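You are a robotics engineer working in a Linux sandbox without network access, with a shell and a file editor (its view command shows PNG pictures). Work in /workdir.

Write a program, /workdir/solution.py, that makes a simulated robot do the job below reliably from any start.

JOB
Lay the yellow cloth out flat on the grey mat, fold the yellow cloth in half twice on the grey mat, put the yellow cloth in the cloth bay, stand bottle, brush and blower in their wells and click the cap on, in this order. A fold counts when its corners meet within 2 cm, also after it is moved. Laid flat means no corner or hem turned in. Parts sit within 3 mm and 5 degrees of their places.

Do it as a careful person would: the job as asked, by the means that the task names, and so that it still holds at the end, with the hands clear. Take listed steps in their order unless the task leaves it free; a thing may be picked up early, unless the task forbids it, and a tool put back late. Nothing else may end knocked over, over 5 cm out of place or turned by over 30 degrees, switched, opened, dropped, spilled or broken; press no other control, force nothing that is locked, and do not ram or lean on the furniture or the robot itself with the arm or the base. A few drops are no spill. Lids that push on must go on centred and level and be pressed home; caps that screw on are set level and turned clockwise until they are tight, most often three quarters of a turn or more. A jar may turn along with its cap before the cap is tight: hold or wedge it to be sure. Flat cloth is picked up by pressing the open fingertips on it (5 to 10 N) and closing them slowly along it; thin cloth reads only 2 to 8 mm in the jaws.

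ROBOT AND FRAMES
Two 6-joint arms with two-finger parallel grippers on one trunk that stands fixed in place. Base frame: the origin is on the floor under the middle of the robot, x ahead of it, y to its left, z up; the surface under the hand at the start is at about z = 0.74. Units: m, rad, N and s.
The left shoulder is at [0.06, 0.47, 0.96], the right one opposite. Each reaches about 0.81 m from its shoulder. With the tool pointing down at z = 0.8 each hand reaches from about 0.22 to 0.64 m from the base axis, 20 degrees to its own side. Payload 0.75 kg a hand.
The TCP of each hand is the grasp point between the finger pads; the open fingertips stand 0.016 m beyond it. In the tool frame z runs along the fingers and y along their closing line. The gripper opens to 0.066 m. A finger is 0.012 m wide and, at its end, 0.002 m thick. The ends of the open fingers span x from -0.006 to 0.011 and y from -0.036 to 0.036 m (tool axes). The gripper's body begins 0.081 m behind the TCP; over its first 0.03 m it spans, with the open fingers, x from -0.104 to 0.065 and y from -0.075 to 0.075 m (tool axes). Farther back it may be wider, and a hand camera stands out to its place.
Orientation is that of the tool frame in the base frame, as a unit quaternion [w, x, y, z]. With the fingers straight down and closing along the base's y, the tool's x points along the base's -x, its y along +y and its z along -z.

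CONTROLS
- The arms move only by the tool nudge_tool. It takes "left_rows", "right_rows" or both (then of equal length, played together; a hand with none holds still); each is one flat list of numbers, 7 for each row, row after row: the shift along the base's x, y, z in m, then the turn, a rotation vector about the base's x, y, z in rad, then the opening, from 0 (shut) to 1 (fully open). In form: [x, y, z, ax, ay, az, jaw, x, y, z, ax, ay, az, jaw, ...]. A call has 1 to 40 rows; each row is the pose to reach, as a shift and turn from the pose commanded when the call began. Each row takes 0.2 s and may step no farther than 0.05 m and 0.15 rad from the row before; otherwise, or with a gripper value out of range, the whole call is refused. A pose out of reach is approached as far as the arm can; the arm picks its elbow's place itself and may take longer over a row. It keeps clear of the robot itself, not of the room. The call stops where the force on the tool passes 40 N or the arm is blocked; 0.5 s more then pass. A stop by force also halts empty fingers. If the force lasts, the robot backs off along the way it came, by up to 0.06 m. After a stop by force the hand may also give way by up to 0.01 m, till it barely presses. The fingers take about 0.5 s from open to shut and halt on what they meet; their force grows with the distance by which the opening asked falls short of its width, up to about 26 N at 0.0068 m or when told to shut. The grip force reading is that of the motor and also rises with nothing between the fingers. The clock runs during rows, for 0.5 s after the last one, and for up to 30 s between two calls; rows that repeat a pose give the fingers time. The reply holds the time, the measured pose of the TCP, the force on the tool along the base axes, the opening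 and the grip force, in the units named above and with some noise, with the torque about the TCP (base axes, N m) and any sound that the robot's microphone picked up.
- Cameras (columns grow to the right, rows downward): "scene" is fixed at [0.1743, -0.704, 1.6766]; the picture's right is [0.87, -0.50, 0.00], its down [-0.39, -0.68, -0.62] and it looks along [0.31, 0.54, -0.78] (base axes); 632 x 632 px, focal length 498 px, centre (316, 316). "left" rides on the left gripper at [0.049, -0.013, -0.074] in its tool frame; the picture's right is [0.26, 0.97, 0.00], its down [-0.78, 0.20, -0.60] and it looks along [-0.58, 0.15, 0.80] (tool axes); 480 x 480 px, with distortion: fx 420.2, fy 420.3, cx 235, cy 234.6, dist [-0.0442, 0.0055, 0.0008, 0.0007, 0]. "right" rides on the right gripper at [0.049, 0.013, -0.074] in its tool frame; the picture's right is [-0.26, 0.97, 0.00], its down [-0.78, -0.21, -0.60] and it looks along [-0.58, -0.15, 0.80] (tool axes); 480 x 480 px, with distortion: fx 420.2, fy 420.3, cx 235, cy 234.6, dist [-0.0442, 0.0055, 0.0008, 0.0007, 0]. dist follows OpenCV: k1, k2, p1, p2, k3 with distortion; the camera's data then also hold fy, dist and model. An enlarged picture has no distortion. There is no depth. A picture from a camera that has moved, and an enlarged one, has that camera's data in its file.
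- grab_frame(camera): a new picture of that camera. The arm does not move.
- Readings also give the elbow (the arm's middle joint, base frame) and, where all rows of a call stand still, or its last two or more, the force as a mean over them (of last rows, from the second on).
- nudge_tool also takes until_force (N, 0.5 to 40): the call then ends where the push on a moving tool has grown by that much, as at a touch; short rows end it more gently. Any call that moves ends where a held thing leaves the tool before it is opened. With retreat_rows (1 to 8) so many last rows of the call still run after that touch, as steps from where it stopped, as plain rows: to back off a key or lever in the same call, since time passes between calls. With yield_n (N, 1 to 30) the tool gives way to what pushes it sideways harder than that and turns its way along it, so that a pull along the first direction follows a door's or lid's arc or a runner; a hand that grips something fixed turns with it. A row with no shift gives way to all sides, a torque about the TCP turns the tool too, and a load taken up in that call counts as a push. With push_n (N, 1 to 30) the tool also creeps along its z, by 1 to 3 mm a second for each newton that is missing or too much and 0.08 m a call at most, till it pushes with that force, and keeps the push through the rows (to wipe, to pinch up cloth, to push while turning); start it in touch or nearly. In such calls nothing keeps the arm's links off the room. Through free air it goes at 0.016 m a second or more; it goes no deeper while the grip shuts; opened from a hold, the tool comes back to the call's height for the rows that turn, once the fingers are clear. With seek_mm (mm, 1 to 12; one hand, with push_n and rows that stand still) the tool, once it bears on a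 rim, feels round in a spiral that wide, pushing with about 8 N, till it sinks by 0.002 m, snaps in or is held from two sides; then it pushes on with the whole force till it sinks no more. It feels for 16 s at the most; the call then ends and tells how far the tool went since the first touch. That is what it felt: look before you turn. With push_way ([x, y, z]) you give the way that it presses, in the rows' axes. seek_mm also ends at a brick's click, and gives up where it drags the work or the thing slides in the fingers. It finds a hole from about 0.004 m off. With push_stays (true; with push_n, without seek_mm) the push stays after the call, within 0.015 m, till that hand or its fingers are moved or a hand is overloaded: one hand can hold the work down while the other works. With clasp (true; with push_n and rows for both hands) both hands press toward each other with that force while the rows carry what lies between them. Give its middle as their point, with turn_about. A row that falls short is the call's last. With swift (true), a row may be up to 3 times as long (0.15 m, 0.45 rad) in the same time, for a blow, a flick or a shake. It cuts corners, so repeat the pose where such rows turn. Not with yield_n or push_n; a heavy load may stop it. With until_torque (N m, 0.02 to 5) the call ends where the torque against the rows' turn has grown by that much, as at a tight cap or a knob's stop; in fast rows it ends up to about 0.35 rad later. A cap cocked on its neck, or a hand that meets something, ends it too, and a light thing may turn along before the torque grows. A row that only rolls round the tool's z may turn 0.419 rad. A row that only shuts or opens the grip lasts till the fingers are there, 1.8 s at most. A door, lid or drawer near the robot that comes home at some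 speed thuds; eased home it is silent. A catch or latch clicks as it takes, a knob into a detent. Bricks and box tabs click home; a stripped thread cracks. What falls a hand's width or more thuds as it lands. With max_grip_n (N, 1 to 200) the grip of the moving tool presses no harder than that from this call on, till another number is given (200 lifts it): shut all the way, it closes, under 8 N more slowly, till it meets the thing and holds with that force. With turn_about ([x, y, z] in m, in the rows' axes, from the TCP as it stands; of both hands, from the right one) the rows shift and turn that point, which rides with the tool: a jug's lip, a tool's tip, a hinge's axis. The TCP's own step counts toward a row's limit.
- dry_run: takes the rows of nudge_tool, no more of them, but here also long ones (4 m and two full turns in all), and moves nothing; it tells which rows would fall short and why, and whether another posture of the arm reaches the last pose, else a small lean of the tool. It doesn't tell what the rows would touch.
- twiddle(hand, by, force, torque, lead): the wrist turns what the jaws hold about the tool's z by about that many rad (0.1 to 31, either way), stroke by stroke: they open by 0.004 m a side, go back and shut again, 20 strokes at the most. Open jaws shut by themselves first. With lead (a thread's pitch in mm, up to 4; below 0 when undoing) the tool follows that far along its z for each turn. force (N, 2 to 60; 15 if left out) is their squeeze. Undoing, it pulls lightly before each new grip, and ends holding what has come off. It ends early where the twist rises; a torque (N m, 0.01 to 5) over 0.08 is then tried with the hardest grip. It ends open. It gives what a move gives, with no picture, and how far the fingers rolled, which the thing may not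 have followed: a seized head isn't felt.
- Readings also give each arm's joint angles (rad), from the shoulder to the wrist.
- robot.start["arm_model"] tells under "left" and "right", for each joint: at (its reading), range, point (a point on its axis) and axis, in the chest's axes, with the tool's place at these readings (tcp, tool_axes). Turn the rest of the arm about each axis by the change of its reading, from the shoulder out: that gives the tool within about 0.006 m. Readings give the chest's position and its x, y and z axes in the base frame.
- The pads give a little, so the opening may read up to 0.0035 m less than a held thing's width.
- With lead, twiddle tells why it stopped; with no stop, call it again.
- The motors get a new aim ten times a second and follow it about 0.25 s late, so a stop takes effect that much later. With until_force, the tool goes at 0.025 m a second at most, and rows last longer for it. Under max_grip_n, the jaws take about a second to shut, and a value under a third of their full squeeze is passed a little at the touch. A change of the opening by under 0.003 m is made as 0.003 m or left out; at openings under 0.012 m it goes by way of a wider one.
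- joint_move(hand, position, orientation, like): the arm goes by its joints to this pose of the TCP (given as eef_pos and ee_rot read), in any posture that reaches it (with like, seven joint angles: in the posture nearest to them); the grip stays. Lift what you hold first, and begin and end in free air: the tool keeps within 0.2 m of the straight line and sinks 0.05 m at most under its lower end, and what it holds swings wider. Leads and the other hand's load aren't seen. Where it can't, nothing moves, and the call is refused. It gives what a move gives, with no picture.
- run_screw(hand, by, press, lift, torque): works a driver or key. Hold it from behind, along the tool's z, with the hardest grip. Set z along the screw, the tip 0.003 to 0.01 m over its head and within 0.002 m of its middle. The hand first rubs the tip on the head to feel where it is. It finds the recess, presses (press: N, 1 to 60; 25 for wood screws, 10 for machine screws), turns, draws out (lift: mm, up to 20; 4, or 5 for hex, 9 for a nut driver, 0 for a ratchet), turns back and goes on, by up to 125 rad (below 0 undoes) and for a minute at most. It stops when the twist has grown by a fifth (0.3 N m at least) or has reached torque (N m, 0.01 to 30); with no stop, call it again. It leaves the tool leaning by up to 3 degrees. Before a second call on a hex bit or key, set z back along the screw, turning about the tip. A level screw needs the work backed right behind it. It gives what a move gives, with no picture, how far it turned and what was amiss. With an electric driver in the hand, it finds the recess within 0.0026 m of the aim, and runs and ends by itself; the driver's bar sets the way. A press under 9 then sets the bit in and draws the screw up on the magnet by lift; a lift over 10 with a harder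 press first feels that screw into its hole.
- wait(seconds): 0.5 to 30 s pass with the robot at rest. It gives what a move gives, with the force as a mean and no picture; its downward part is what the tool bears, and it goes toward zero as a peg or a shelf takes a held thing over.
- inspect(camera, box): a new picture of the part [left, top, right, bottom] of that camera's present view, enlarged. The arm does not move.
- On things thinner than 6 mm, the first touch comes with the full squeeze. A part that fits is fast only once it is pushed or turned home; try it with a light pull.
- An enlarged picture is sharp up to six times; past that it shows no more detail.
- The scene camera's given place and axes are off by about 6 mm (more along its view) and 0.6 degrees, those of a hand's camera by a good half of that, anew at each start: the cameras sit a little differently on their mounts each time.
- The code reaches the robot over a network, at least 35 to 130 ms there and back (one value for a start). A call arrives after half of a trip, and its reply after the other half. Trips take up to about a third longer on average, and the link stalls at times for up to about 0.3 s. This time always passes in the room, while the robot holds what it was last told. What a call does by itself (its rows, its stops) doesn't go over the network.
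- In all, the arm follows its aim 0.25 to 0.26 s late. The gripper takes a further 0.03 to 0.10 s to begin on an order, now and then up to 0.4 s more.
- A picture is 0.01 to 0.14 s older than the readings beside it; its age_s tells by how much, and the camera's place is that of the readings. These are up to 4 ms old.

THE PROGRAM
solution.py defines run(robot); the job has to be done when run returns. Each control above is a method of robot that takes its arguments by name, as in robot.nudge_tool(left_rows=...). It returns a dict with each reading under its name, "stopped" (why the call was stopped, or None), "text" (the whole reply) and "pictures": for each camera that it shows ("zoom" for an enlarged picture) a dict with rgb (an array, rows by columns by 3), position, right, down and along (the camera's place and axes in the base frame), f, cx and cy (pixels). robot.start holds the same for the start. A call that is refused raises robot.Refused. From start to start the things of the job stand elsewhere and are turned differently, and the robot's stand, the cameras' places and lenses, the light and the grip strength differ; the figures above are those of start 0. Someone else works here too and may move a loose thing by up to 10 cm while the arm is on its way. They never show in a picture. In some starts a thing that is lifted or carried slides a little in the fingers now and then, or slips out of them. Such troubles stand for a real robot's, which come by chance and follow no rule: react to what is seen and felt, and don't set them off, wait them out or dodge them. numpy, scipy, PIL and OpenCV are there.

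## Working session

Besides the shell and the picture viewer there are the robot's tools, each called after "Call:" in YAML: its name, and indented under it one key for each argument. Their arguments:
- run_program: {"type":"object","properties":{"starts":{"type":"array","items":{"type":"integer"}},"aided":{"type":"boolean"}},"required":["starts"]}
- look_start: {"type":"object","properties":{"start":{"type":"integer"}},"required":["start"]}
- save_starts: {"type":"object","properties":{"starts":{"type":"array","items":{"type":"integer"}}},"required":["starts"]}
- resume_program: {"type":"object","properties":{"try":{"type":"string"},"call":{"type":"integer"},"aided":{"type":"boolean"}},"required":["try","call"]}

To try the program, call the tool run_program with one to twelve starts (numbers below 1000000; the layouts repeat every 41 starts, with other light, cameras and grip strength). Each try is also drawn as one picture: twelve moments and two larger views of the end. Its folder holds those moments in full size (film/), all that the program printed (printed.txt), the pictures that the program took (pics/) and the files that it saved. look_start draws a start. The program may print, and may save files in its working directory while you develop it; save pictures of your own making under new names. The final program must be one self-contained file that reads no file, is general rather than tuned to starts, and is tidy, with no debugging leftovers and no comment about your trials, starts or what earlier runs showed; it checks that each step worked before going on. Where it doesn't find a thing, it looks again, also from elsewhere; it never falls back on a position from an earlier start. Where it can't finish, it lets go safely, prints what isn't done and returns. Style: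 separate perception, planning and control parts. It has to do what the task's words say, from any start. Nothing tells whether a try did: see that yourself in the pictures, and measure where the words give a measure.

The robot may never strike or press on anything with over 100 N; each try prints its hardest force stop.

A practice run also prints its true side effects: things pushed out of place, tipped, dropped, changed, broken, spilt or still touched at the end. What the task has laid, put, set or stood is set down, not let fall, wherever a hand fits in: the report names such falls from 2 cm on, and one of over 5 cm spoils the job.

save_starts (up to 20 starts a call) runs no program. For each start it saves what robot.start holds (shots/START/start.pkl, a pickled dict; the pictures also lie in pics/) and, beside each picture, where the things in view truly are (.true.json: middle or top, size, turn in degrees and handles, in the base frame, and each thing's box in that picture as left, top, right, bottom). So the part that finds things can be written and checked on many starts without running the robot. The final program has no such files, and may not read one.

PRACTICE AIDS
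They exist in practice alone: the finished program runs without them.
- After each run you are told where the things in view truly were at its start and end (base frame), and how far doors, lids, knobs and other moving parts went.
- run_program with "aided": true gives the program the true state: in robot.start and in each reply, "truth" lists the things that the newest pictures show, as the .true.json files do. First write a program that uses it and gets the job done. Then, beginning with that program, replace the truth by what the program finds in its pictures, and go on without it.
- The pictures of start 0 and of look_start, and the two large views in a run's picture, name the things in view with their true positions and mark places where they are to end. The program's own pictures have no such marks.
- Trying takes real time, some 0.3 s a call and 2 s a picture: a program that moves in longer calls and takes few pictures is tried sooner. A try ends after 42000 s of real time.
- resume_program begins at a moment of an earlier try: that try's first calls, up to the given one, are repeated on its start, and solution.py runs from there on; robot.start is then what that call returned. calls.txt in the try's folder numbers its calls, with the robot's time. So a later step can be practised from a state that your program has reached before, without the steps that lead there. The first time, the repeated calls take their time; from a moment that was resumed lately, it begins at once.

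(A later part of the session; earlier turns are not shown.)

```bash
cd /workdir; cat src/l_plan_cloth.py src/m_control.py
```

```text
# ======================================================================================================
# Planning: holding and laying the cloth
# ======================================================================================================
LEANS = np.array([LEVEL] + [size * heading(k * np.pi / 6) for size in np.arange(0.08, 1.15, 0.08) for k in range(12)])


class Hold:
    """Where the fingertips are, the bearing that the hand faces, and the level vector that its fingers lean to."""

    def __init__(self, tip, facing, lean=LEVEL):
        self.tip, self.facing, self.lean = np.asarray(tip, float), facing, lean
        turn = rot_exp(np.cross(lean, UP)) @ tool_turn(facing)
        self.pose = Pose(self.tip - turn @ TIP, turn)

    @staticmethod
    def of(hand, pose):
        level = at_height(pose.r[:, 2], 0)
        lean = unit(level) * np.arctan2(norm(level), -pose.r[2, 2])
        home = bearing(pose.p - SHOULDER[hand])
        facing = bearing(-rot_exp(np.cross(UP, lean)) @ pose.r[:, 0])
        return Hold(pose(TIP), home + wrap(facing - home), lean)

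    def at(self, tip, lean=None):
        return Hold(tip, self.facing, self.lean if lean is None else lean)

    def towards(self, other, t):
        return Hold(*(a + t * (b - a) for a, b in zip((self.tip, self.facing, self.lean), (other.tip, other.facing, other.lean))))


def plan_pinch(room, hand, point, facing, slop=0.0, turn=0.0, joints=None, both_ways=True):
    """A hold with both fingertips level at the point, and its cost; None if there is none.

    The hand faces `facing` or its opposite within `slop`, and must be able to turn by `turn` afterwards."""
    home, options = bearing(point - SHOULDER[hand]), []
    for flip in (0, np.pi) if both_ways else (0,):
        for off in 0.15 * np.arange(-int(slop / 0.15), int(slop / 0.15) + 1):
            roll = wrap(facing + flip + off - home)
            twist = 0.12 * (abs(roll) + abs(roll + turn)) + 2 * max(0, abs(roll) - 2.2, abs(roll + turn) - 2.2)
            options += [(2 * abs(off) + abs(tilt) + twist, home + roll, tilt) for tilt in np.arange(-0.6, 0.85, 0.1)]
    for cost, facing, tilt in sorted(options):
        hold = Hold(point, facing, tilt * heading(facing))
        if all(room.admits(hand, pose, 0.045, 0.008, joints) is not None for pose in (hold.pose, hover_over(hold))):
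            return hold, cost
    return None


def hover_over(hold):
    return hold.pose.shifted(-0.05 * hold.pose.r[:, 2])


def plan_tip_pinch(room, hand, tip, across, turn=0.0, joints=None):
    """Pinch a tip from its two sides, or else along it with the outer finger just beyond it."""
    if across:
        return plan_pinch(room, hand, tip.point - 0.018 * tip.out, bearing(tip.out), 0.95, turn, joints)
    return plan_pinch(room, hand, tip.point - 0.013 * tip.out, bearing(tip.out) + np.pi / 2, 0.5, turn, joints)


def plan_fold_pinches(room, points, turn, flips=(0, np.pi)):
    """Holds at two points that close across the line between them, leaned apart as far as the arms need."""
    inward = {hand: SIDE[hand] * unit(points["left"] - points["right"]) for hand in HANDS}
    options = {hand: [] for hand in HANDS}
    for hand, point in points.items():
        home = bearing(point - SHOULDER[hand])
        for roll in (wrap(bearing(inward[hand]) + flip - home) for flip in flips):
            twist = 0.12 * (abs(roll) + abs(roll + turn)) + 2 * max(0, abs(roll) - 2.4, abs(roll + turn) - 2.2)
            for lean in np.arange(-0.2, 0.95, 0.1):
                hold = Hold(point, home + roll, lean * inward[hand])
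                ends = [room.admits(hand, pose, 0.04, 0.008) for pose in (hold.pose, hover_over(hold))]
                if all(q is not None for q in ends):
                    options[hand].append((twist + (2 if hand == "left" else 1) * (abs(lean) + lean ** 2), hold, ends[0]))
    for left, right in sorted(product(*options.values()), key=lambda pair: pair[0][0] + pair[1][0]):
        if room.arms_apart({"left": left[2], "right": right[2]}) >= ARM_GAP + 0.015:
            return {"left": left[1], "right": right[1]}
    raise Failed("the cloth is out of reach")


def clear_hold(room, hand, hold, last=LEVEL, joints=None):
    """The hold, leaned no more than reach and clearance need; with the added lean and the joint readings."""
    for extra in LEANS[np.argsort(norm(LEANS) + 0.5 * norm(LEANS - last))]:
        leaned = hold.at(hold.tip, hold.lean + extra)
        q = room.admits(hand, leaned.pose, 0.022, 0.008, joints)
        if q is not None:
            return leaned, extra, q
    raise Failed(f"the {hand} hand cannot hold the cloth there")


def blend(first, last, t):
    """Holds on the way between two stages; two hands swing round their middle."""
    holds = {hand: first[hand].towards(hold, t) for hand, hold in last.items()}
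    if len(holds) == 1:
        return holds
    a, b, now = (at_height(stage["left"].tip - stage["right"].tip, 0) for stage in (first, last, holds))
    line = heading(bearing(a) + t * wrap(bearing(b) - bearing(a))) * ((1 - t) * norm(a) + t * norm(b))
    return {hand: hold.at(hold.tip - SIDE[hand] * (line - now) / 2) for hand, hold in holds.items()}


def plan_carry(room, joints, stages):
    """Poses that take the hands from their joint readings through stages of holds."""
    last = {hand: Hold.of(hand, room.calibration.arm[hand].tool(joints[hand])) for hand in stages[0]}
    poses, extras = {hand: [] for hand in last}, {hand: LEVEL for hand in last}
    for stage in stages:
        steps = 1 + int(max(max(norm(hold.tip - last[hand].tip) / 0.04, abs(hold.facing - last[hand].facing) / 0.25)
                            for hand, hold in stage.items()))
        for t in np.arange(1, steps + 1) / steps:
            holds = blend(last, stage, t)
            middle = np.mean([hold.tip for hold in holds.values()], 0)
            for apart in np.arange(0, 0.9, 0.12):
                found = {hand: clear_hold(room, hand, hold.at(hold.tip, hold.lean + apart * unit(at_height(middle - hold.tip, 0))),
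                                          extras[hand], joints if len(holds) == 1 else None) for hand, hold in holds.items()}
                if len(holds) == 1 or room.arms_apart({hand: found[hand][2] for hand in HANDS}) >= ARM_GAP:
                    break
            for hand, (hold, extras[hand], _) in found.items():
                poses[hand].append(hold.pose)
        last = stage
    return poses


def lay_stages(ends, way, length, travel, trail, fullness=1.6):
    """Stages that lay cloth, hanging `length` below the fingertips, along `way` and keep it taut meanwhile.

    Towards the end the fingers lean back at the cloth by `trail`."""
    angles = np.linspace(0, np.pi / 2, 9)
    curve = [(0.0, 1 + 0.03 / length)] + [(0.06 + 0.94 * np.sin(a) ** (2 / fullness), abs(np.cos(a)) ** (2 / fullness)) for a in angles]
    return [{hand: end.at(end.tip - travel * (1 - along) * way + high * length * UP, end.lean - trail * max(0, 1 - high) * way)
             for hand, end in ends.items()} for along, high in curve]


def edge_turn(tips):
    """The turn that brings the edge between the hands' tips across the robot."""
    return wrap(np.pi / 2 - bearing(tips["left"].point - tips["right"].point))


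def freshness(tip, worn):
    """Corners that were just held are pleated, and better left to hang."""
    return 1.0 if all(norm(tip.point - point) > 0.05 for point in worn) else 0.55 if tip.square else 0.35


def edge_candidates(outline, worn):
    """Pairs of tips, each with how likely they end one edge of the cloth and are good to hold."""
    pairs = []
    for a, b in permutations(outline.tips, 2):
        edge, span = outline.between(a, b), norm(b.point - a.point)
        if (0.23 if outline.area < 0.45 * CLOTH_SIDE ** 2 else 0.17) < span < 0.345 and len(edge) * outline.CELL < 1.5 * span:
            bulge = np.abs((edge - a.point) @ np.cross(unit(b.point - a.point), UP)).max()
            ends = np.prod([tip.score * (1 + 0.3 * tip.square) * freshness(tip, worn) for tip in (a, b)])
            pairs.append((ends * np.clip((span - 0.05) / 0.24, 0, 1) * np.exp(-(bulge / 0.055) ** 2), a, b))
    return [pair for pair in pairs if pair[0] > 0.07]


def apex_candidates(outline, ends):
    """With two opposite corners lying at `ends`: each of them with the point that lies farthest off their line."""
    offsets = (outline.points - ends[0]) @ np.cross(unit(ends[1] - ends[0]), UP)
    ends = [outline.tip_near(end) for end in ends]
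    apexes = [outline.tip_near(outline.points[k]) for k in (offsets.argmin(), offsets.argmax())]
    return [(abs(offsets[apex.index]) * (0.5 + apex.score), apex, end) for apex in apexes for end in ends]


def choose_pair(room, candidates):
    """The best of the pairs of tips that the hands can take, by hand; or None."""
    best = (0.0, None)
    for quality, a, b in sorted(candidates, key=lambda pair: -pair[0]):
        for tips in ({"left": a, "right": b}, {"left": b, "right": a}):
            turn = edge_turn(tips)
            if abs(turn) < 2.0 and quality > best[0]:
                plans = [plan_tip_pinch(room, hand, tip, not tip.square, turn) for hand, tip in tips.items()]
                if None not in plans and room.arms_apart({hand: room.calibration.arm[hand].joints(plan[0].pose)
                                                          for hand, plan in zip(tips, plans)}) > ARM_GAP:
                    value = quality * np.exp(-0.12 * (abs(turn) + plans[0][1] + plans[1][1]))
                    best = max(best, (value, tips), key=lambda option: option[0])
    return best[1]


def side_candidates(outline, square, worn):
    """The ends of each side of a cloth that lies about square, with how good they are to hold."""
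    tips = [outline.tip_near(outline.points[norm(outline.points - corner).argmin()]) for corner in square.corners]
    worth = [np.exp(-norm(tip.point - corner) / 0.05) * freshness(tip, worn) for tip, corner in zip(tips, square.corners)]
    return [(worth[k - 1] * worth[k], tips[k - 1], tips[k]) for k in range(4)]


def plan_stroke(room, hand, start, end, joints=None):
    """Holds for the shut fingertips at both ends of a stroke, which is shortened if it must be; or None."""
    way, home = unit(end - start), bearing(start - SHOULDER[hand])
    facing = home + wrap(bearing(way) + np.pi / 2 - home, np.pi)
    for late, early in sorted(product((0, 0.02, 0.05), (0, 0.008, 0.016, 0.03)), key=lambda cuts: cuts[0] + 4 * cuts[1]):
        if late + early < norm(end - start) - 0.01:
            for lean in LEANS[norm(LEANS) < 1.0]:
                first, last = Hold(start + late * way, facing, lean), Hold(end - early * way, facing, lean)
                if all(room.admits(hand, pose, 0.0, 0.005, joints) is not None
                       for hold in (last, first) for pose in (hold.pose, hover_over(hold))):
                    return first, last
    return None


def plan_pin(room, hand, middle):
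    """A hold that presses both open fingertips on the cloth near its middle, with the wrist drawn back."""
    for back, tilt in product((0.04, 0.07, 0.1, 0.13), np.arange(0.7, 0.05, -0.05)):
        point = middle - back * SIDE[hand] * LEFTWARD
        facing = bearing(point - SHOULDER[hand])
        hold = Hold(point, facing, tilt * heading(facing))
        if all(room.admits(hand, pose, JAW_SPAN, 0.008) is not None for pose in (hold.pose, hover_over(hold))):
            return hold
    raise Failed("the cloth's middle is out of reach")


def smoothing_strokes(outline, square, place, draw):
    """Strokes that end just beyond a place on the square's rim.

    The first begins on the hem and draws a pleat out; the second begins farther in and turns a flap or a curl out."""
    goal, lack = square.rim[place], square.lack[place]
    out = unit(goal - square.pose.p)
    hem = outline.points[norm(outline.points - goal).argmin()]
    strokes = [(hem - 0.014 * out, goal + 0.012 * out)] if draw else []
    return strokes + [(goal - np.clip(0.025 + (0 if draw else 2 * lack), 0.06, norm(goal - square.pose.p) - 0.07) * out, goal + 0.012 * out)]


def plan_edge_pinch(room, hand, edge, inward, opening):
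    """A hold with one fingertip on the table before a thick edge, and the other on top of the cloth."""
    home = bearing(edge - SHOULDER[hand])
    facing = home + wrap(bearing(inward) + np.pi / 2 - home, np.pi)
    for tilt in np.arange(0, 0.7, 0.1):
        hold = Hold(edge + (opening / 2 - 0.008) * inward + 0.003 * UP, facing, (0.02 + 0.006 / opening) * inward + tilt * heading(facing))
        if all(room.admits(hand, pose, opening, 0.005) is not None for pose in (hold.pose.shifted(0.03 * inward), hover_over(hold), hold.pose)):
            return hold
    raise Failed("the cloth's edge is out of reach")


def cloth_place(room):
    """Where the flat cloth's middle is to lie: on the mat, short of the leaflet, and where both hands reach."""
    mat = room.calibration.mat
    place = np.array([-0.01, np.clip(mat.inv()(np.array([mat.p[0], -0.08, 0]))[1], -0.024, 0.024), TABLE])
    far_corners = mat(place + [[CLOTH_SIDE / 2, side * CLOTH_SIDE / 2, 0] for side in (1, -1)])
    place[0] -= np.clip(room.leaflet.inv()(far_corners)[:, 0].max() + 0.035, 0, 0.022)
    return mat(place)
# ======================================================================================================
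# Control: moving the arms and taking pictures
# ======================================================================================================
class Rig:
    """The robot. It follows paths of joint readings, with each joint's aim led by its sag and friction."""
    ROW_TIME, ROW_SHIFT, ROW_TURN, CALL_ROWS = 0.2, 0.048, 0.145, 40

    def __init__(self, robot):
        self.robot = robot
        self.calibration = self.room = None
        self.slack = {hand: np.zeros(6) for hand in HANDS}  # where each aim lies within its joint's friction, -1 to 1
        self.press = {hand: np.zeros(6) for hand in HANDS}  # how far each aim lies beyond that, against a touch
        self.load = {hand: None for hand in HANDS}
        self.read(robot.start)
        self.jaw = {hand: float(np.clip(self.opening[hand] / JAW_SPAN, 0, 1)) for hand in HANDS}

    def read(self, reply):
        self.reply = reply
        self.joints = {hand: np.array(reply[hand + "_joint angles"])[[0, 1, 3, 4, 5, 6]]
                       * [SIDE[hand], 1, 1, SIDE[hand], 1, SIDE[hand]] for hand in HANDS}
        self.opening = {hand: reply[hand + "_opening"] for hand in HANDS}
        self.force = {hand: np.array(reply.get(hand + "_mean force", reply[hand + "_wrist_force"])) for hand in HANDS}

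    def arm(self, hand):
        return self.calibration.arm[hand] if self.calibration else ArmModel(hand, np.zeros(18))

    def tool(self, hand):
        return self.arm(hand).tool(self.joints[hand])

    def tip(self, hand):
        return self.tool(hand)(TIP)

    def view(self, camera, picture):
        view = View(camera, picture, self.joints, self.opening)
        if self.calibration:
            view.pose = self.calibration.camera_pose(view)
        return view

    def look(self, camera, box=None):
        if box is None:
            reply = self.robot.grab_frame(camera=camera)
        else:
            reply = self.robot.inspect(camera=camera, box=[int(round(edge)) for edge in box])
        return self.view(camera, next(iter(reply["pictures"].values())))

    def wait(self, seconds):
        self.read(self.robot.wait(seconds=seconds))

    def aim(self, hand, q):
        sag, friction = servo_lead(hand, q)
        return q + sag + 0.9 * friction * self.slack[hand]

    def timed(self, paths, speed):
        """The paths at one point a row, eased in and out."""
        costs = []
        for hand, path in paths.items():
            poses = [forward(hand, q) for q in path]
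            gaps = np.array([a.gap(b) for a, b in zip(poses, poses[1:])])
            costs += [gaps[:, 0] / speed, gaps[:, 1] / min(0.65, 8 * speed), np.abs(np.diff(path, axis=0)).max(1) / 0.9]
        clock = np.r_[0, np.cumsum(np.max(costs, 0) / self.ROW_TIME + 1e-6)]
        ramp = 2.5 if speed > 0.06 else 1.0
        for count in range(1, 2000):
            pace = np.minimum(1, np.minimum(np.arange(count) + 1, count - np.arange(count)) / ramp)
            if pace.sum() >= clock[-1]:
                break
        places = np.interp(np.cumsum(pace) / pace.sum() * clock[-1], clock, np.arange(len(clock)))
        return {hand: resample(path, places) for hand, path in paths.items()}

    def play(self, tracks, jaws=None, **options):
        """Send the hands through joint readings, one a row. `jaws`: an opening for each row, by hand."""
        count = len(next(iter(tracks.values())))
        aims = {}
        for hand, track in tracks.items():
            last = self.joints[hand]
            aims[hand] = [np.r_[self.aim(hand, last) + self.press[hand], self.jaw[hand]]]
            for q, jaw in zip(track, (jaws or {}).get(hand, [self.jaw[hand]] * count)):
                self.slack[hand] = np.clip(self.slack[hand] + (q - last) / 0.0012, -1, 1)
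                aims[hand].append(np.r_[self.aim(hand, q), jaw])
                last = q
            self.press[hand] = np.zeros(6)
        places = [0.0]
        for k in range(count):
            gaps = np.array([forward(hand, rows[k]).gap(forward(hand, rows[k + 1])) for hand, rows in aims.items()])
            pieces = int((gaps / [self.ROW_SHIFT, self.ROW_TURN]).max()) + 1
            places += list(k + np.arange(1, pieces + 1) / pieces)
        aims = {hand: resample(rows, places) for hand, rows in aims.items()}
        for first in range(0, len(places) - 1, self.CALL_ROWS):
            rows = {}
            for hand, part in aims.items():
                origin = forward(hand, part[first])
                rows[hand] = [(pose.p - origin.p, rot_log(pose.r @ origin.r.T), row[6])
                              for row in part[first + 1:first + 1 + self.CALL_ROWS] for pose in [forward(hand, row)]]
            if self.send(rows, **options):
                break
        return self.reply["stopped"]

    def send(self, rows, **options):
        """One call with rows of (shift, turn, opening) by hand. Gives why it was stopped, or None."""
        flat = {hand + "_rows": [float(v) for shift, turn, jaw in part for v in (*shift, *turn, np.clip(jaw, 0, 1))]
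                for hand, part in rows.items()}
        self.read(self.robot.nudge_tool(**flat, **options))
        for hand, part in rows.items():
            self.jaw[hand] = float(part[-1][2])
        return self.reply["stopped"]

    def follow(self, paths, speed=0.2, hold=0, jaws=None, **options):
        """Follow paths together; `jaws` are openings taken up on the way."""
        tracks = {hand: np.vstack([track] + [track[-1]] * hold) for hand, track in self.timed(stretch_paths(paths), speed).items()}
        rows = {hand: [jaw] * len(tracks[hand]) for hand, jaw in (jaws or {}).items()}
        return self.play(tracks, rows, **options)

    def glide(self, poses, speed=0.15, **options):
        """Move along straight lines. `poses`: for each hand a list of the same length."""
        last, counts = {hand: self.tool(hand) for hand in poses}, []
        for stage in zip(*poses.values()):
            counts.append(max(steps_between(last[hand], pose) for hand, pose in zip(poses, stage)))
            last = dict(zip(poses, stage))
        paths = {hand: straight_path(self.arm(hand), self.joints[hand], way, counts) for hand, way in poses.items()}
        if any(path is None for path in paths.values()):
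            raise Failed("a pose is out of reach")
        return self.follow(paths, speed, **options)

    def shift(self, shifts, speed, jaws=None):
        """Shift each hand by the first of its shifts that it can reach; failing that, as far as the arm gets."""
        poses = {hand: next(([pose] for by in options for pose in [self.tool(hand).shifted(by)]
                             if straight_path(self.arm(hand), self.joints[hand], [pose]) is not None), None)
                 for hand, options in shifts.items()}
        try:
            if None not in poses.values():
                return self.glide(poses, speed, jaws=jaws)
        except Failed:
            pass
        return self.send({hand: [(t * options[0], LEVEL, (jaws or self.jaw)[hand]) for t in np.linspace(0.2, 1, 5)]
                          for hand, options in shifts.items()})

    def withdraw(self, hands, by=0.055):
        """Draw the hands back along their fingers, and towards their shoulders if reach demands it."""
        self.shift({hand: [by * (share * unit(at_height(SHOULDER[hand] - tool.p, 0)) - tool.r[:, 2]) for share in np.arange(0, 1.6, 0.2)]
                    for hand in hands for tool in [self.tool(hand)]}, 0.08)

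    def route(self, goals):
        """Stages of paths to the goals: both hands at once if they pass each other, else one after the other."""
        choices = [tee(free_paths(self.room, hand, self.joints[hand], goal, self.opening[hand], self.load[hand]), 1)[0]
                   for hand, goal in goals.items()]
        least = min(0.02, self.room.arms_apart(self.joints) - 0.003, self.room.arms_apart({**self.joints, **goals}) - 0.003)
        for count in (1, None):
            for paths in product(*(islice(copy(choice), count) for choice in choices)):
                paths = dict(zip(goals, paths))
                for groups in ([list(goals)], [[hand] for hand in goals], [[hand] for hand in reversed(goals)]):
                    joints, stages, gap = dict(self.joints), [], np.inf
                    for group in groups:
                        stages.append(stretch_paths({hand: paths[hand] for hand in group}))
                        for step in zip(*stages[-1].values()):
                            joints.update(zip(group, step))
                            gap = min(gap, self.room.arms_apart(joints))
                    if gap >= least:
                        return stages
        return None

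    def travel(self, goals, speed=0.22, jaws=None, **options):
        """Go to joint readings by a free way, if need be by way of the resting poses."""
        if not goals:
            return
        stages = self.route(goals)
        for hand in goals:
            detour = None if stages else self.route({hand: resting_joints(self.room, hand)})
            if detour:
                self.follow(detour[0], speed)
                stages = self.route(goals)
        if not stages:
            raise Failed("the arms have no free way")
        for stage in stages:
            if self.follow(stage, speed, jaws={hand: jaw for hand, jaw in (jaws or {}).items() if hand in stage}, **options):
                raise Failed("an arm was stopped on its way: " + self.reply["stopped"])

    def settle(self, poses, within=0.001, tries=4):
        """Correct the hands' poses in free air until they are there."""
        for _ in range(tries):
            goals = {hand: self.arm(hand).joints(pose, self.joints[hand]) for hand, pose in poses.items()
                     if np.dot(self.tool(hand).gap(pose), [1, 0.06]) > within}
            goals = {hand: np.array([q, q]) for hand, q in goals.items() if q is not None}
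            if not goals:
                break
            self.play(goals)

    def grip(self, jaws, rows=1, **options):
        """Bring the jaws to these openings, evenly over so many rows, with the arms still."""
        return self.send({hand: [(np.zeros(3), np.zeros(3), value) for value in np.linspace(self.jaw[hand], jaw, rows + 1)[1:]]
                          for hand, jaw in jaws.items()}, **options)

    def sight(self, targets, distance, **how):
        """Pictures of a target from each named hand. They also improve the calibration."""
        goals = {}
        for hand, target in targets.items():
            others = {**self.joints, **goals} if goals or len(targets) == 1 else None
            goal = plan_view(self.room, hand, target, distance, others, load=self.load[hand], **how)
            if goal is not None:
                goals[hand] = goal
        self.travel(goals, hold=1, jaws={hand: 1.0 for hand in goals if self.load[hand] is None})
        views = [self.look(hand) for hand in goals]
        for view in views:
            self.calibration.add(view)
        return views

    def rest(self, *hands):
        self.travel({hand: resting_joints(self.room, hand) for hand in hands})
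```

```bash
cd /workdir; cat src/n_cloth.py
```

```text
# ======================================================================================================
# Control: the cloth
# ======================================================================================================
class ClothWork:
    """Spreads, folds and stows the cloth. Each fold is made by lifting the cloth along its middle."""

    def __init__(self, rig):
        self.rig, self.room, self.calibration = rig, rig.room, rig.calibration
        self.middle = self.calibration.mat([0.0, 0.3, TABLE])  # where the cloth is looked for first
        self.worn, self.opposite = [], False  # where corners were last let go, and whether they were opposite ones
        self.held = {}  # by hand: the bearing that the held tip points to, from the bearing that the hand faces

    # ------------------------------------------------------------------------------------------ looking
    def outline(self, hands=HANDS, distance=0.46, z=TABLE + 0.002):
        """The cloth's outline, from as many pictures as it takes to see all round it."""
        rig, views = self.rig, []
        elsewhere = [self.calibration.mat([x, y, TABLE]) for x, y in ((0, 0), (0, 0.35), (0, -0.3), (0, 0.6), (0.25, 0.35))]
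        targets = {hand: self.middle - 0.03 * unit(at_height(self.middle - SHOULDER[hand], 0)) for hand in hands}
        for tries in range(8):
            views += rig.sight(targets, distance, swing=0.4 * (tries % 3 - 1) * (tries > 1))
            outline = Outline(views, self.calibration, z)
            if not outline.found and not elsewhere:
                break
            wanted = [elsewhere.pop(0)] if not outline.found else [
                gap for gap in outline.gaps() if all(norm(gap - rig.tip(hand)) > 0.12 for hand in self.held)]
            if outline.found:
                self.middle = outline.centre
                if not wanted or tries >= 3:
                    return outline
            targets = {min(hands, key=lambda hand: norm(point - SHOULDER[hand])): point for point in wanted[::-1]}
        raise Failed("the cloth is not to be seen")

    # ------------------------------------------------------------------------------------------ holding
    def holds(self):
        return {hand: Hold.of(hand, self.rig.tool(hand)) for hand in self.held}

    def grips(self, hand):
        return self.rig.opening[hand] > 0.0006

    def approach(self, holds, jaws=None):
        """Bring the hands over their holds, open unless `jaws` says otherwise; an idle hand gets out of the way."""
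        goals = {hand: self.rig.arm(hand).joints(hover_over(hold)) for hand, hold in holds.items()}
        goals.update({hand: resting_joints(self.room, hand) for hand in HANDS if hand not in holds and hand not in self.held})
        self.rig.travel(goals, hold=1, jaws=jaws or {hand: 1.0 for hand in holds})

    def touch(self, holds, jaws, push):
        """From the hover, set the fingertips down and press."""
        rig = self.rig
        rig.glide({hand: [hold.pose.shifted(0.016 * UP)] for hand, hold in holds.items()}, 0.08, jaws=jaws)
        rig.settle({hand: hold.pose.shifted(0.013 * UP) for hand, hold in holds.items()}, 0.002, 2)
        rig.glide({hand: [hold.pose.shifted(0.002 * UP)] for hand, hold in holds.items()}, 0.05)
        rig.grip(jaws, 3, push_n=push, push_way=[0, 0, -1])

    def pinch(self, holds, jaws, push=6.0, rows=4):
        """Press the fingertips down and close them over so many rows."""
        rig = self.rig
        self.touch(holds, jaws, push)
        for _ in range(2):
            closing = {hand: [(1e-4 * (k % 2) * UP, LEVEL, max(0, rig.jaw[hand] * (1 - (k + 1) / rows))) for k in range(rows + 2)]
                       for hand in holds}
            if not rig.send(closing):
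                break
        self.held.update({hand: 0.0 for hand in holds})

    def pinch_tips(self, tips, across, turn=0.0):
        """Pinch tips of the cloth, after a close look at each; a pinch that comes up empty is tried wider."""
        rig = self.rig
        joints = rig.joints if self.held else None
        plans = {hand: plan_tip_pinch(self.room, hand, tip, across[hand], turn, joints) for hand, tip in tips.items()}
        if None in plans.values():
            raise Failed("a corner is out of reach")
        holds = {hand: plan[0] for hand, plan in plans.items()}
        self.approach(holds)
        for hand, tip in tips.items():
            close = Outline([rig.look(hand)], self.calibration)
            near = [other for other in (close.tips if close.found else []) if norm(other.point - tip.point) < 0.025]
            if near:
                shift = min(near, key=lambda other: norm(other.point - tip.point) - 0.01 * other.score).point - tip.point
                moved = holds[hand].at(holds[hand].tip + shift)
                holds[hand] = moved if rig.arm(hand).joints(moved.pose) is not None else holds[hand]
            elif not close.found or norm(close.points - tip.point).min() > 0.035:
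                raise Failed("the corner is no longer there")
        self.pinch(holds, {hand: 0.7 if across[hand] else 0.55 for hand in holds})
        again = {hand: hold.at(hold.tip - 0.011 * tips[hand].out) for hand, hold in holds.items() if not self.grips(hand)}
        if again:
            rig.withdraw(again, 0.02)
            self.pinch(again, {hand: 0.8 for hand in again}, 8.0)
        if not all(self.grips(hand) for hand in holds):
            raise Failed("a pinch came up empty")
        self.held.update({hand: bearing(tip.out) - holds[hand].facing for hand, tip in tips.items()})

    def carry(self, stages, speed=0.14):
        """Move the holding hands through stages; fails if the cloth leaves one of them."""
        rig = self.rig
        poses = plan_carry(self.room, rig.joints, stages)
        for _ in range(3):
            stopped = rig.glide(poses, speed)
            if not all(self.grips(hand) for hand in poses):
                raise Failed("the cloth slipped out")
            if not stopped:
                return
            reached = np.sum([[rig.tool(hand).gap(pose)[0] for pose in way] for hand, way in poses.items()], 0).argmin()
            poses = {hand: way[min(reached + 1, len(way) - 1):] for hand, way in poses.items()}
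        raise Failed("the hands were stopped: " + stopped)

    def lay(self, ends, way, length, travel, trail, fullness=1.6, speed=0.11):
        """Lift the cloth clear, and lay it along `way` until the hands are at `ends`."""
        stages = lay_stages(ends, way, length, travel, trail, fullness)
        rising = blend(self.holds(), stages[0], 0.15)
        self.carry([{hand: hold.at(at_height(hold.tip, stages[0][hand].tip[2])) for hand, hold in rising.items()}, stages[0]])
        self.rig.wait(0.8)
        self.carry(stages[1:], speed)

    def release(self, jaw, away=None):
        """Open the holding hands, each moving `away` meanwhile, and draw them back along their fingers."""
        rig, hands = self.rig, list(self.held)
        self.held = {}
        if away:
            rig.shift({hand: [away[hand]] for hand in hands}, 0.03, {hand: jaw for hand in hands})
        else:
            rig.grip({hand: jaw for hand in hands}, 2)
        rig.withdraw(hands)

    def put_down(self):
        """After a failure: lower what is still held to the table, and let go."""
        empty = {hand: self.held.pop(hand) for hand in list(self.held) if not self.grips(hand)}
        if empty:
            self.rig.grip({hand: 0.5 for hand in empty})
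            self.rig.withdraw(empty)
        if len(self.held) == 1:
            self.rig.rest(*(hand for hand in HANDS if hand not in self.held))
        holds = self.holds()
        if holds:
            middle = np.mean([hold.tip for hold in holds.values()], 0)
            height = middle[2] - TABLE
            goal = np.array([self.calibration.mat.p[0] - 0.08, 0.0 if len(holds) == 2 else -0.1 * SIDE[next(iter(holds))], 0.0])
            shift = at_height(goal - middle, 0) * min(1.0, height / 0.1) if height > 0.03 else LEVEL
            self.carry([{hand: hold.at(at_height(hold.tip + shift, TABLE + 0.012)) for hand, hold in holds.items()}])
            self.worn = [self.rig.tip(hand) for hand in holds]
            self.release(0.6)

    # ---------------------------------------------------------------------------------------- spreading
    def span(self):
        return norm(self.rig.tip("left") - self.rig.tip("right"))

    def corner_holds(self, middle, way, span, height):
        """Holds for two corners that lead the cloth along `way`, each hand turned as its corner would have it."""
        holds = {}
        for hand, hold in self.holds().items():
            tip = at_height(middle - SIDE[hand] * span / 2 * LEFTWARD, TABLE + height)
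            facing = hold.facing + wrap(bearing(way - SIDE[hand] * LEFTWARD) - hold.facing - self.held[hand])
            home = bearing(tip - SHOULDER[hand])
            holds[hand] = Hold(tip, np.clip(facing, home - 2.2, home + 2.2))
        return holds

    def take_from_heap(self, outline):
        """Take the likeliest corner with the right hand, draw it out, and take a second one with the left."""
        rig, mat = self.rig, self.calibration.mat
        options = [(tip.score * freshness(tip, self.worn) * np.exp(-0.3 * plan[1]) * (1.3 if hand == "right" else 1), hand, tip)
                   for tip in outline.tips for hand in HANDS for plan in [plan_tip_pinch(self.room, hand, tip, True)] if plan]
        if not options:
            raise Failed("no corner of the cloth is in reach")
        _, hand, tip = max(options, key=lambda option: option[0])
        self.pinch_tips({hand: tip}, {hand: True})
        place = np.array([mat.p[0] - 0.08, -0.03, TABLE])
        if hand == "left":
            self.drag("left", place + 0.012 * UP, 0.1)
            self.release(0.6)
            self.middle = place + 0.12 * LEFTWARD
            outline = self.outline(["left"], 0.4)
            self.worn = [place - 0.02 * LEFTWARD]
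            if choose_pair(self.room, edge_candidates(outline, self.worn)):
                return None
            self.pinch_tips({"right": outline.tip_near(self.worn[0])}, {"right": True})
        self.drag("right", place - 0.07 * LEFTWARD + 0.07 * UP, 0.07, 0.5 * LEFTWARD)
        self.middle = place + 0.08 * LEFTWARD
        outline, held = self.outline(["left"], 0.42), at_height(rig.tip("right"), TABLE)
        options = [(tip.score * np.exp(-0.3 * plan[1] - (max(0, apart - 0.2) / 0.12) ** 2), tip) for tip in outline.tips
                   for apart in [norm(tip.point - held)] if apart > 0.09
                   for plan in [plan_tip_pinch(self.room, "left", tip, True, 0.0, rig.joints)] if plan]
        if not options:
            raise Failed("no second corner is in reach")
        tip = max(options, key=lambda option: option[0])[1]
        self.pinch_tips({"left": tip}, {"left": True})
        return outline

    def drag(self, hand, goal, lift, lean=LEVEL):
        """Lift a held tip and draw it to the goal, where it points to the right."""
        hold = self.holds()[hand]
        home = bearing(goal - SHOULDER[hand])
        end = Hold(goal, np.clip(hold.facing + wrap(-np.pi / 2 - hold.facing - self.held[hand]), home - 1.9, home + 1.9), lean)
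        ways = [hold.towards(end, t) for t in (0.25, 0.7)]
        self.carry([{hand: way.at(at_height(way.tip, TABLE + lift))} for way in ways] + [{hand: end}])

    def stretch(self, middle, way):
        """Draw the two held corners apart until the cloth between them is taut. Gives their distance."""
        self.carry([self.corner_holds(middle, way, max(0.2, min(self.span(), 0.27)), 0.1)])
        for _ in range(10):
            before = self.span()
            self.rig.grip({"left": 0.0}, 10, push_n=3, push_way=[0, 1, 0])
            if not all(self.grips(hand) for hand in HANDS):
                raise Failed("the cloth slipped out")
            if self.span() < before + 0.006 or self.span() > 0.35:
                break
        return self.span()

    def spread_once(self, outline, square):
        """Take two corners, let the cloth hang from them, and lay it towards the robot."""
        if square is not None:
            candidates = side_candidates(outline, square, self.worn)
        else:
            candidates = apex_candidates(outline, self.worn) if self.opposite else edge_candidates(outline, self.worn)
        tips, self.opposite = choose_pair(self.room, candidates), False
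        if tips is None:
            outline = self.take_from_heap(outline)
            if outline is None:
                return
        else:
            self.pinch_tips(tips, {hand: not tip.square for hand, tip in tips.items()}, edge_turn(tips))
        left, right = (self.rig.tip(hand) for hand in HANDS)
        way = AHEAD * (1 if np.cross(left - right, outline.centre - right)[2] > 0 else -1)
        middle = cloth_place(self.room)
        if square is not None and tips is not None:
            span = 0.305 - sum(0.009 if tip.square else 0.022 for tip in tips.values())
        else:
            span = self.stretch(np.array([middle[0], -0.02, 0]), way) - 0.008
            if span > 0.33:
                self.carry([self.corner_holds(np.array([middle[0], -0.02, 0]) + 0.04 * way, way, span, 0.012)])
                self.worn, self.opposite = [self.rig.tip(hand) - 0.015 * SIDE[hand] * LEFTWARD for hand in HANDS], True
                self.release(0.6)
                return
        if way[0] > 0:
            self.held = {hand: out + np.pi for hand, out in self.held.items()}
        self.v = dict(flip=way[0] > 0, span=span, **{hand[0]: tips is not None and tips[hand].square for hand in HANDS})
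        ends = self.corner_holds(middle - (CLOTH_SIDE / 2 - 0.035) * AHEAD, -AHEAD, span - 0.006, 0.006)
        self.lay(ends, -AHEAD, 0.285, 0.315, 0.3, speed=0.17)
        self.worn = [end.tip + 0.01 * unit(-AHEAD - SIDE[hand] * LEFTWARD) for hand, end in ends.items()]
        self.release(0.5)
        self.middle = middle

    def shift(self, square, outline):
        """Press the fingertips beside the two leading corners, and draw the cloth to its place."""
        rig = self.rig
        goal = Pose(cloth_place(self.room), self.calibration.mat.r) @ square.pose.inv()
        leading = (2, 1) if goal(square.pose.p)[0] > square.pose.p[0] - 0.01 else (3, 0)
        strokes = {}
        for hand, corner in zip(HANDS, square.corners[list(leading)]):
            start = outline.points[norm(outline.points - corner).argmin()] + 0.035 * unit(square.pose.p - corner)
            strokes[hand] = plan_stroke(self.room, hand, start, goal(start) + 0.012 * unit(goal(start) - start) * (norm(goal(start) - start) < 0.012))
        if None in strokes.values():
            raise Failed("the cloth's corners are out of reach")
        self.approach({hand: stroke[0] for hand, stroke in strokes.items()}, {hand: 0.0 for hand in HANDS})
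        self.stroke(strokes, 5.0)
        self.worn = [goal(point) for point in self.worn]

    def stroke(self, strokes, push):
        """From the hover, press the shut fingertips down and slide them along."""
        rig = self.rig
        self.touch({hand: first for hand, (first, _) in strokes.items()}, {hand: 0.0 for hand in strokes}, push)
        rig.glide({hand: [last.at(at_height(last.tip, rig.tip(hand)[2])).pose] for hand, (_, last) in strokes.items()},
                  0.05, push_n=push, push_way=[0, 0, -1])
        rig.glide({hand: [hover_over(last)] for hand, (_, last) in strokes.items()}, 0.1)

    def smooth(self, outline, square, places):
        """Hold the cloth's middle down with one hand while the other strokes outwards.

        `places`: by place on the square's rim, whether to draw a pleat out there first."""
        rig = self.rig
        for hand, other in permutations(HANDS):
            lines = [line for place, draw in places.items() if (square.rim[place][1] > square.pose.p[1]) == (hand == "left")
                     for line in smoothing_strokes(outline, square, place, draw)]
            if not lines:
                continue
            pin = plan_pin(self.room, other, square.pose.p)
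            joints = {**rig.joints, other: rig.arm(other).joints(pin.pose)}
            strokes = [stroke for stroke in (plan_stroke(self.room, hand, *line, joints) for line in lines) if stroke]
            if not strokes:
                continue
            self.approach({other: pin, hand: strokes[0][0]}, {other: 1.0, hand: 0.0})
            self.touch({other: pin}, {other: 1.0}, 14.0)
            for stroke in strokes:
                if stroke is not strokes[0]:
                    rig.glide({hand: [hover_over(stroke[0])]}, 0.2) if rig.tool(hand).gap(stroke[0].pose)[0] < 0.13 else \
                        rig.travel({hand: rig.arm(hand).joints(hover_over(stroke[0]))})
                self.stroke({hand: stroke}, self.wipe_push)
            rig.withdraw([other])

    def on_mat(self, points, margin=0.0):
        return np.abs(self.calibration.mat.inv()(points)[:, :2]).max() < MAT_HALF - margin

    def lies_flat(self, outline):
        if outline.area < 0.96 * CLOTH_SIDE ** 2:
            return False
        sheet = Sheet(outline)
        return sheet.size_error(CLOTH_SIDE, CLOTH_SIDE) < 0.014 and sheet.ragged < 0.012 and sheet.blunt.max() < 0.011

    def spread(self):
        """Lay the cloth and smooth it, again and again, until it is flat on the mat. Gives its outline."""
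        passes, shifts, lacked = 0, 0, np.inf
        for _ in range(self.rounds):
            outline = self.outline()
            square = Square(outline, AHEAD) if outline.area > 0.62 * CLOTH_SIDE ** 2 else None
            square = square if square is not None and square.support > 0.3 else None
            if passes and self.lies_flat(outline) and self.on_mat(outline.points):
                return outline
            try:
                worth = square is not None and square.support > 0.42 and outline.area > 0.7 * CLOTH_SIDE ** 2
                if worth and not self.on_mat(square.corners, -0.008 if not passes else 0.0) and shifts < 2:
                    shifts += 1
                    self.shift(square, outline)
                elif worth and passes < 3 and (passes < 2 or square.lack.mean() < 0.75 * lacked):
                    places = {place: square.lack[place] > 0.018 and passes != 1 for place in (48, 32, 0, 16) if not passes or square.lack[place] > 0.009}
                    worst = square.lack.argmax()
                    if passes and square.lack[worst] > 0.01 and 1 < worst % 16 < 15:
                        places[worst] = True
                    passes, lacked = passes + 1, square.lack.mean()
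                    self.smooth(outline, square, places)
                else:
                    passes, shifts = 0, 0
                    self.spread_once(outline, square)
            except Failed as trouble:
                print("spreading:", trouble)
                self.put_down()
        raise Failed("the cloth does not lie flat")

    # ------------------------------------------------------------------------------------------ folding
    def fold(self, sheet, crease, way, turn, v):
        """Pinch the cloth at the middles of its left and right edges, lift it, turn it, and lay both halves along `way`."""
        near_right, far_right, far_left, near_left = sheet.corners
        edges = {"left": (near_left + far_left) / 2, "right": (near_right + far_right) / 2}
        points = {hand: edge + SIDE[hand] * inset * sheet.across + v["lead"] * sheet.ahead for (hand, edge), inset in zip(edges.items(), v["inset"])}
        holds = plan_fold_pinches(self.room, points, turn, v["flips"])
        self.approach(holds)
        self.pinch(holds, dict(zip(HANDS, v["jaw"])), v["push"], v["rows"])
        self.rig.shift({hand: [0.012 * UP] for hand in HANDS}, 0.02)
        if not all(self.grips(hand) for hand in holds):
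            raise Failed("a pinch came up empty")
        line = points["left"] - points["right"]
        turn += wrap(np.pi / 2 - bearing(line))
        half = rot_z(turn) @ unit(line) * (self.span() + v["wider"]) / 2
        ends = {hand: Hold(at_height(crease - SIDE[hand] * half, TABLE + 0.008), hold.facing + turn, v["keep"] * rot_z(turn) @ hold.lean)
                for hand, hold in holds.items()}
        self.lay(ends, way, 0.16 - v["jaw"][0] * JAW_SPAN / 2, v["travel"], v["trail"], 1.8)
        self.release(0.2, {hand: 0.004 * way for hand in HANDS})
        self.middle = at_height(crease - 0.065 * way, TABLE)

    def fold_first(self, sheet):
        """The strip then points at the robot, with its fold on the right."""
        mat = self.calibration.mat
        self.fold(sheet, np.array([mat.p[0] - 0.03, -0.135, 0]), -LEFTWARD, np.pi / 2, self.v1)

    def fold_second(self, strip):
        mat, case = self.calibration.mat, self.calibration.case
        if self.v2["rotate"]:
            self.fold(strip, np.array([case.p[0] - 0.01, min(-0.09, mat.p[1] + 0.045), 0]), -LEFTWARD, np.pi / 2, self.v2)
        else:
            self.fold(strip, np.array([case.p[0] - 0.06, min(-0.08, mat.p[1] + 0.06), 0]), -AHEAD, 0.0, self.v2)

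    def pinch_edge(self, hand, edge, inward, jaw):
        """Press one fingertip on the cloth and keep it there, while the other pushes the edge against it."""
        rig = self.rig
        self.approach({hand: plan_edge_pinch(self.room, hand, edge, inward, jaw * JAW_SPAN)})
        close = Outline([rig.look(hand)], self.calibration, TABLE + 0.004)
        offsets = close.points[close.known] - edge if close.found else np.zeros((0, 3))
        near = offsets[(np.abs(offsets @ np.cross(inward, UP)) < 0.012) & (np.abs(offsets @ inward) < 0.025)]
        if not len(near):
            raise Failed("the cloth is no longer there")
        self.touch({hand: plan_edge_pinch(self.room, hand, edge + (near @ inward).min() * inward, inward, jaw * JAW_SPAN)}, {hand: jaw}, 8.0)
        start = Hold.of(hand, rig.tool(hand))
        side = np.sign(start.pose.r[:, 1] @ inward)
        pivot, track, jaws = start.tip + side * jaw * JAW_SPAN / 2 * start.pose.r[:, 1], [], []
        for t in np.minimum(1, np.arange(1, 13) / 10):
            hold = start.at(start.tip, start.lean + 0.2 * t ** 2 * inward)
            jaws.append(jaw * (1 - t))
            hold = hold.at(pivot - side * max(jaws[-1] * JAW_SPAN, 0.006) / 2 * hold.pose.r[:, 1])
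            track.append(rig.arm(hand).joints(hold.pose, rig.joints[hand]))
        if any(q is None for q in track):
            raise Failed("the cloth's edge is out of reach")
        rig.play({hand: np.array(track)}, {hand: jaws})
        self.held[hand] = 0.0

    def stow(self, square):
        """Take the folded cloth by its right edge, and draw it over the case's wall into the bay."""
        v, case = self.v3, self.calibration.case
        self.pinch_edge("right", (square.corners[0] + square.corners[1]) / 2, square.across, v["jaw"])
        hold = self.holds()["right"]
        end = Hold(case.p, hold.facing + wrap(bearing(case.r[:, 1]) - bearing(square.across)))
        top, last = CASE_TOP + v["low"], v["jaw"] * JAW_SPAN - 0.102
        way = ((0.15, top, 0.4), (0.06, top, 0.4), (0.01, CASE_TOP + 0.035, 0.4), (last + 0.015, CASE_TOP + 0.005, 0.4), (last, BAY_FLOOR + 0.012, 0.3))
        self.carry([{"right": hold.at(hold.tip - 0.02 * square.across + 0.03 * UP)}]
                   + [{"right": end.at(case([0, y, z]), lean * case.r[:, 1])} for y, z, lean in way], 0.08)
        self.release(0.35, {"right": -0.008 * case.r[:, 1] + 0.004 * UP})
        self.middle = case([0, 0, TABLE])
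```

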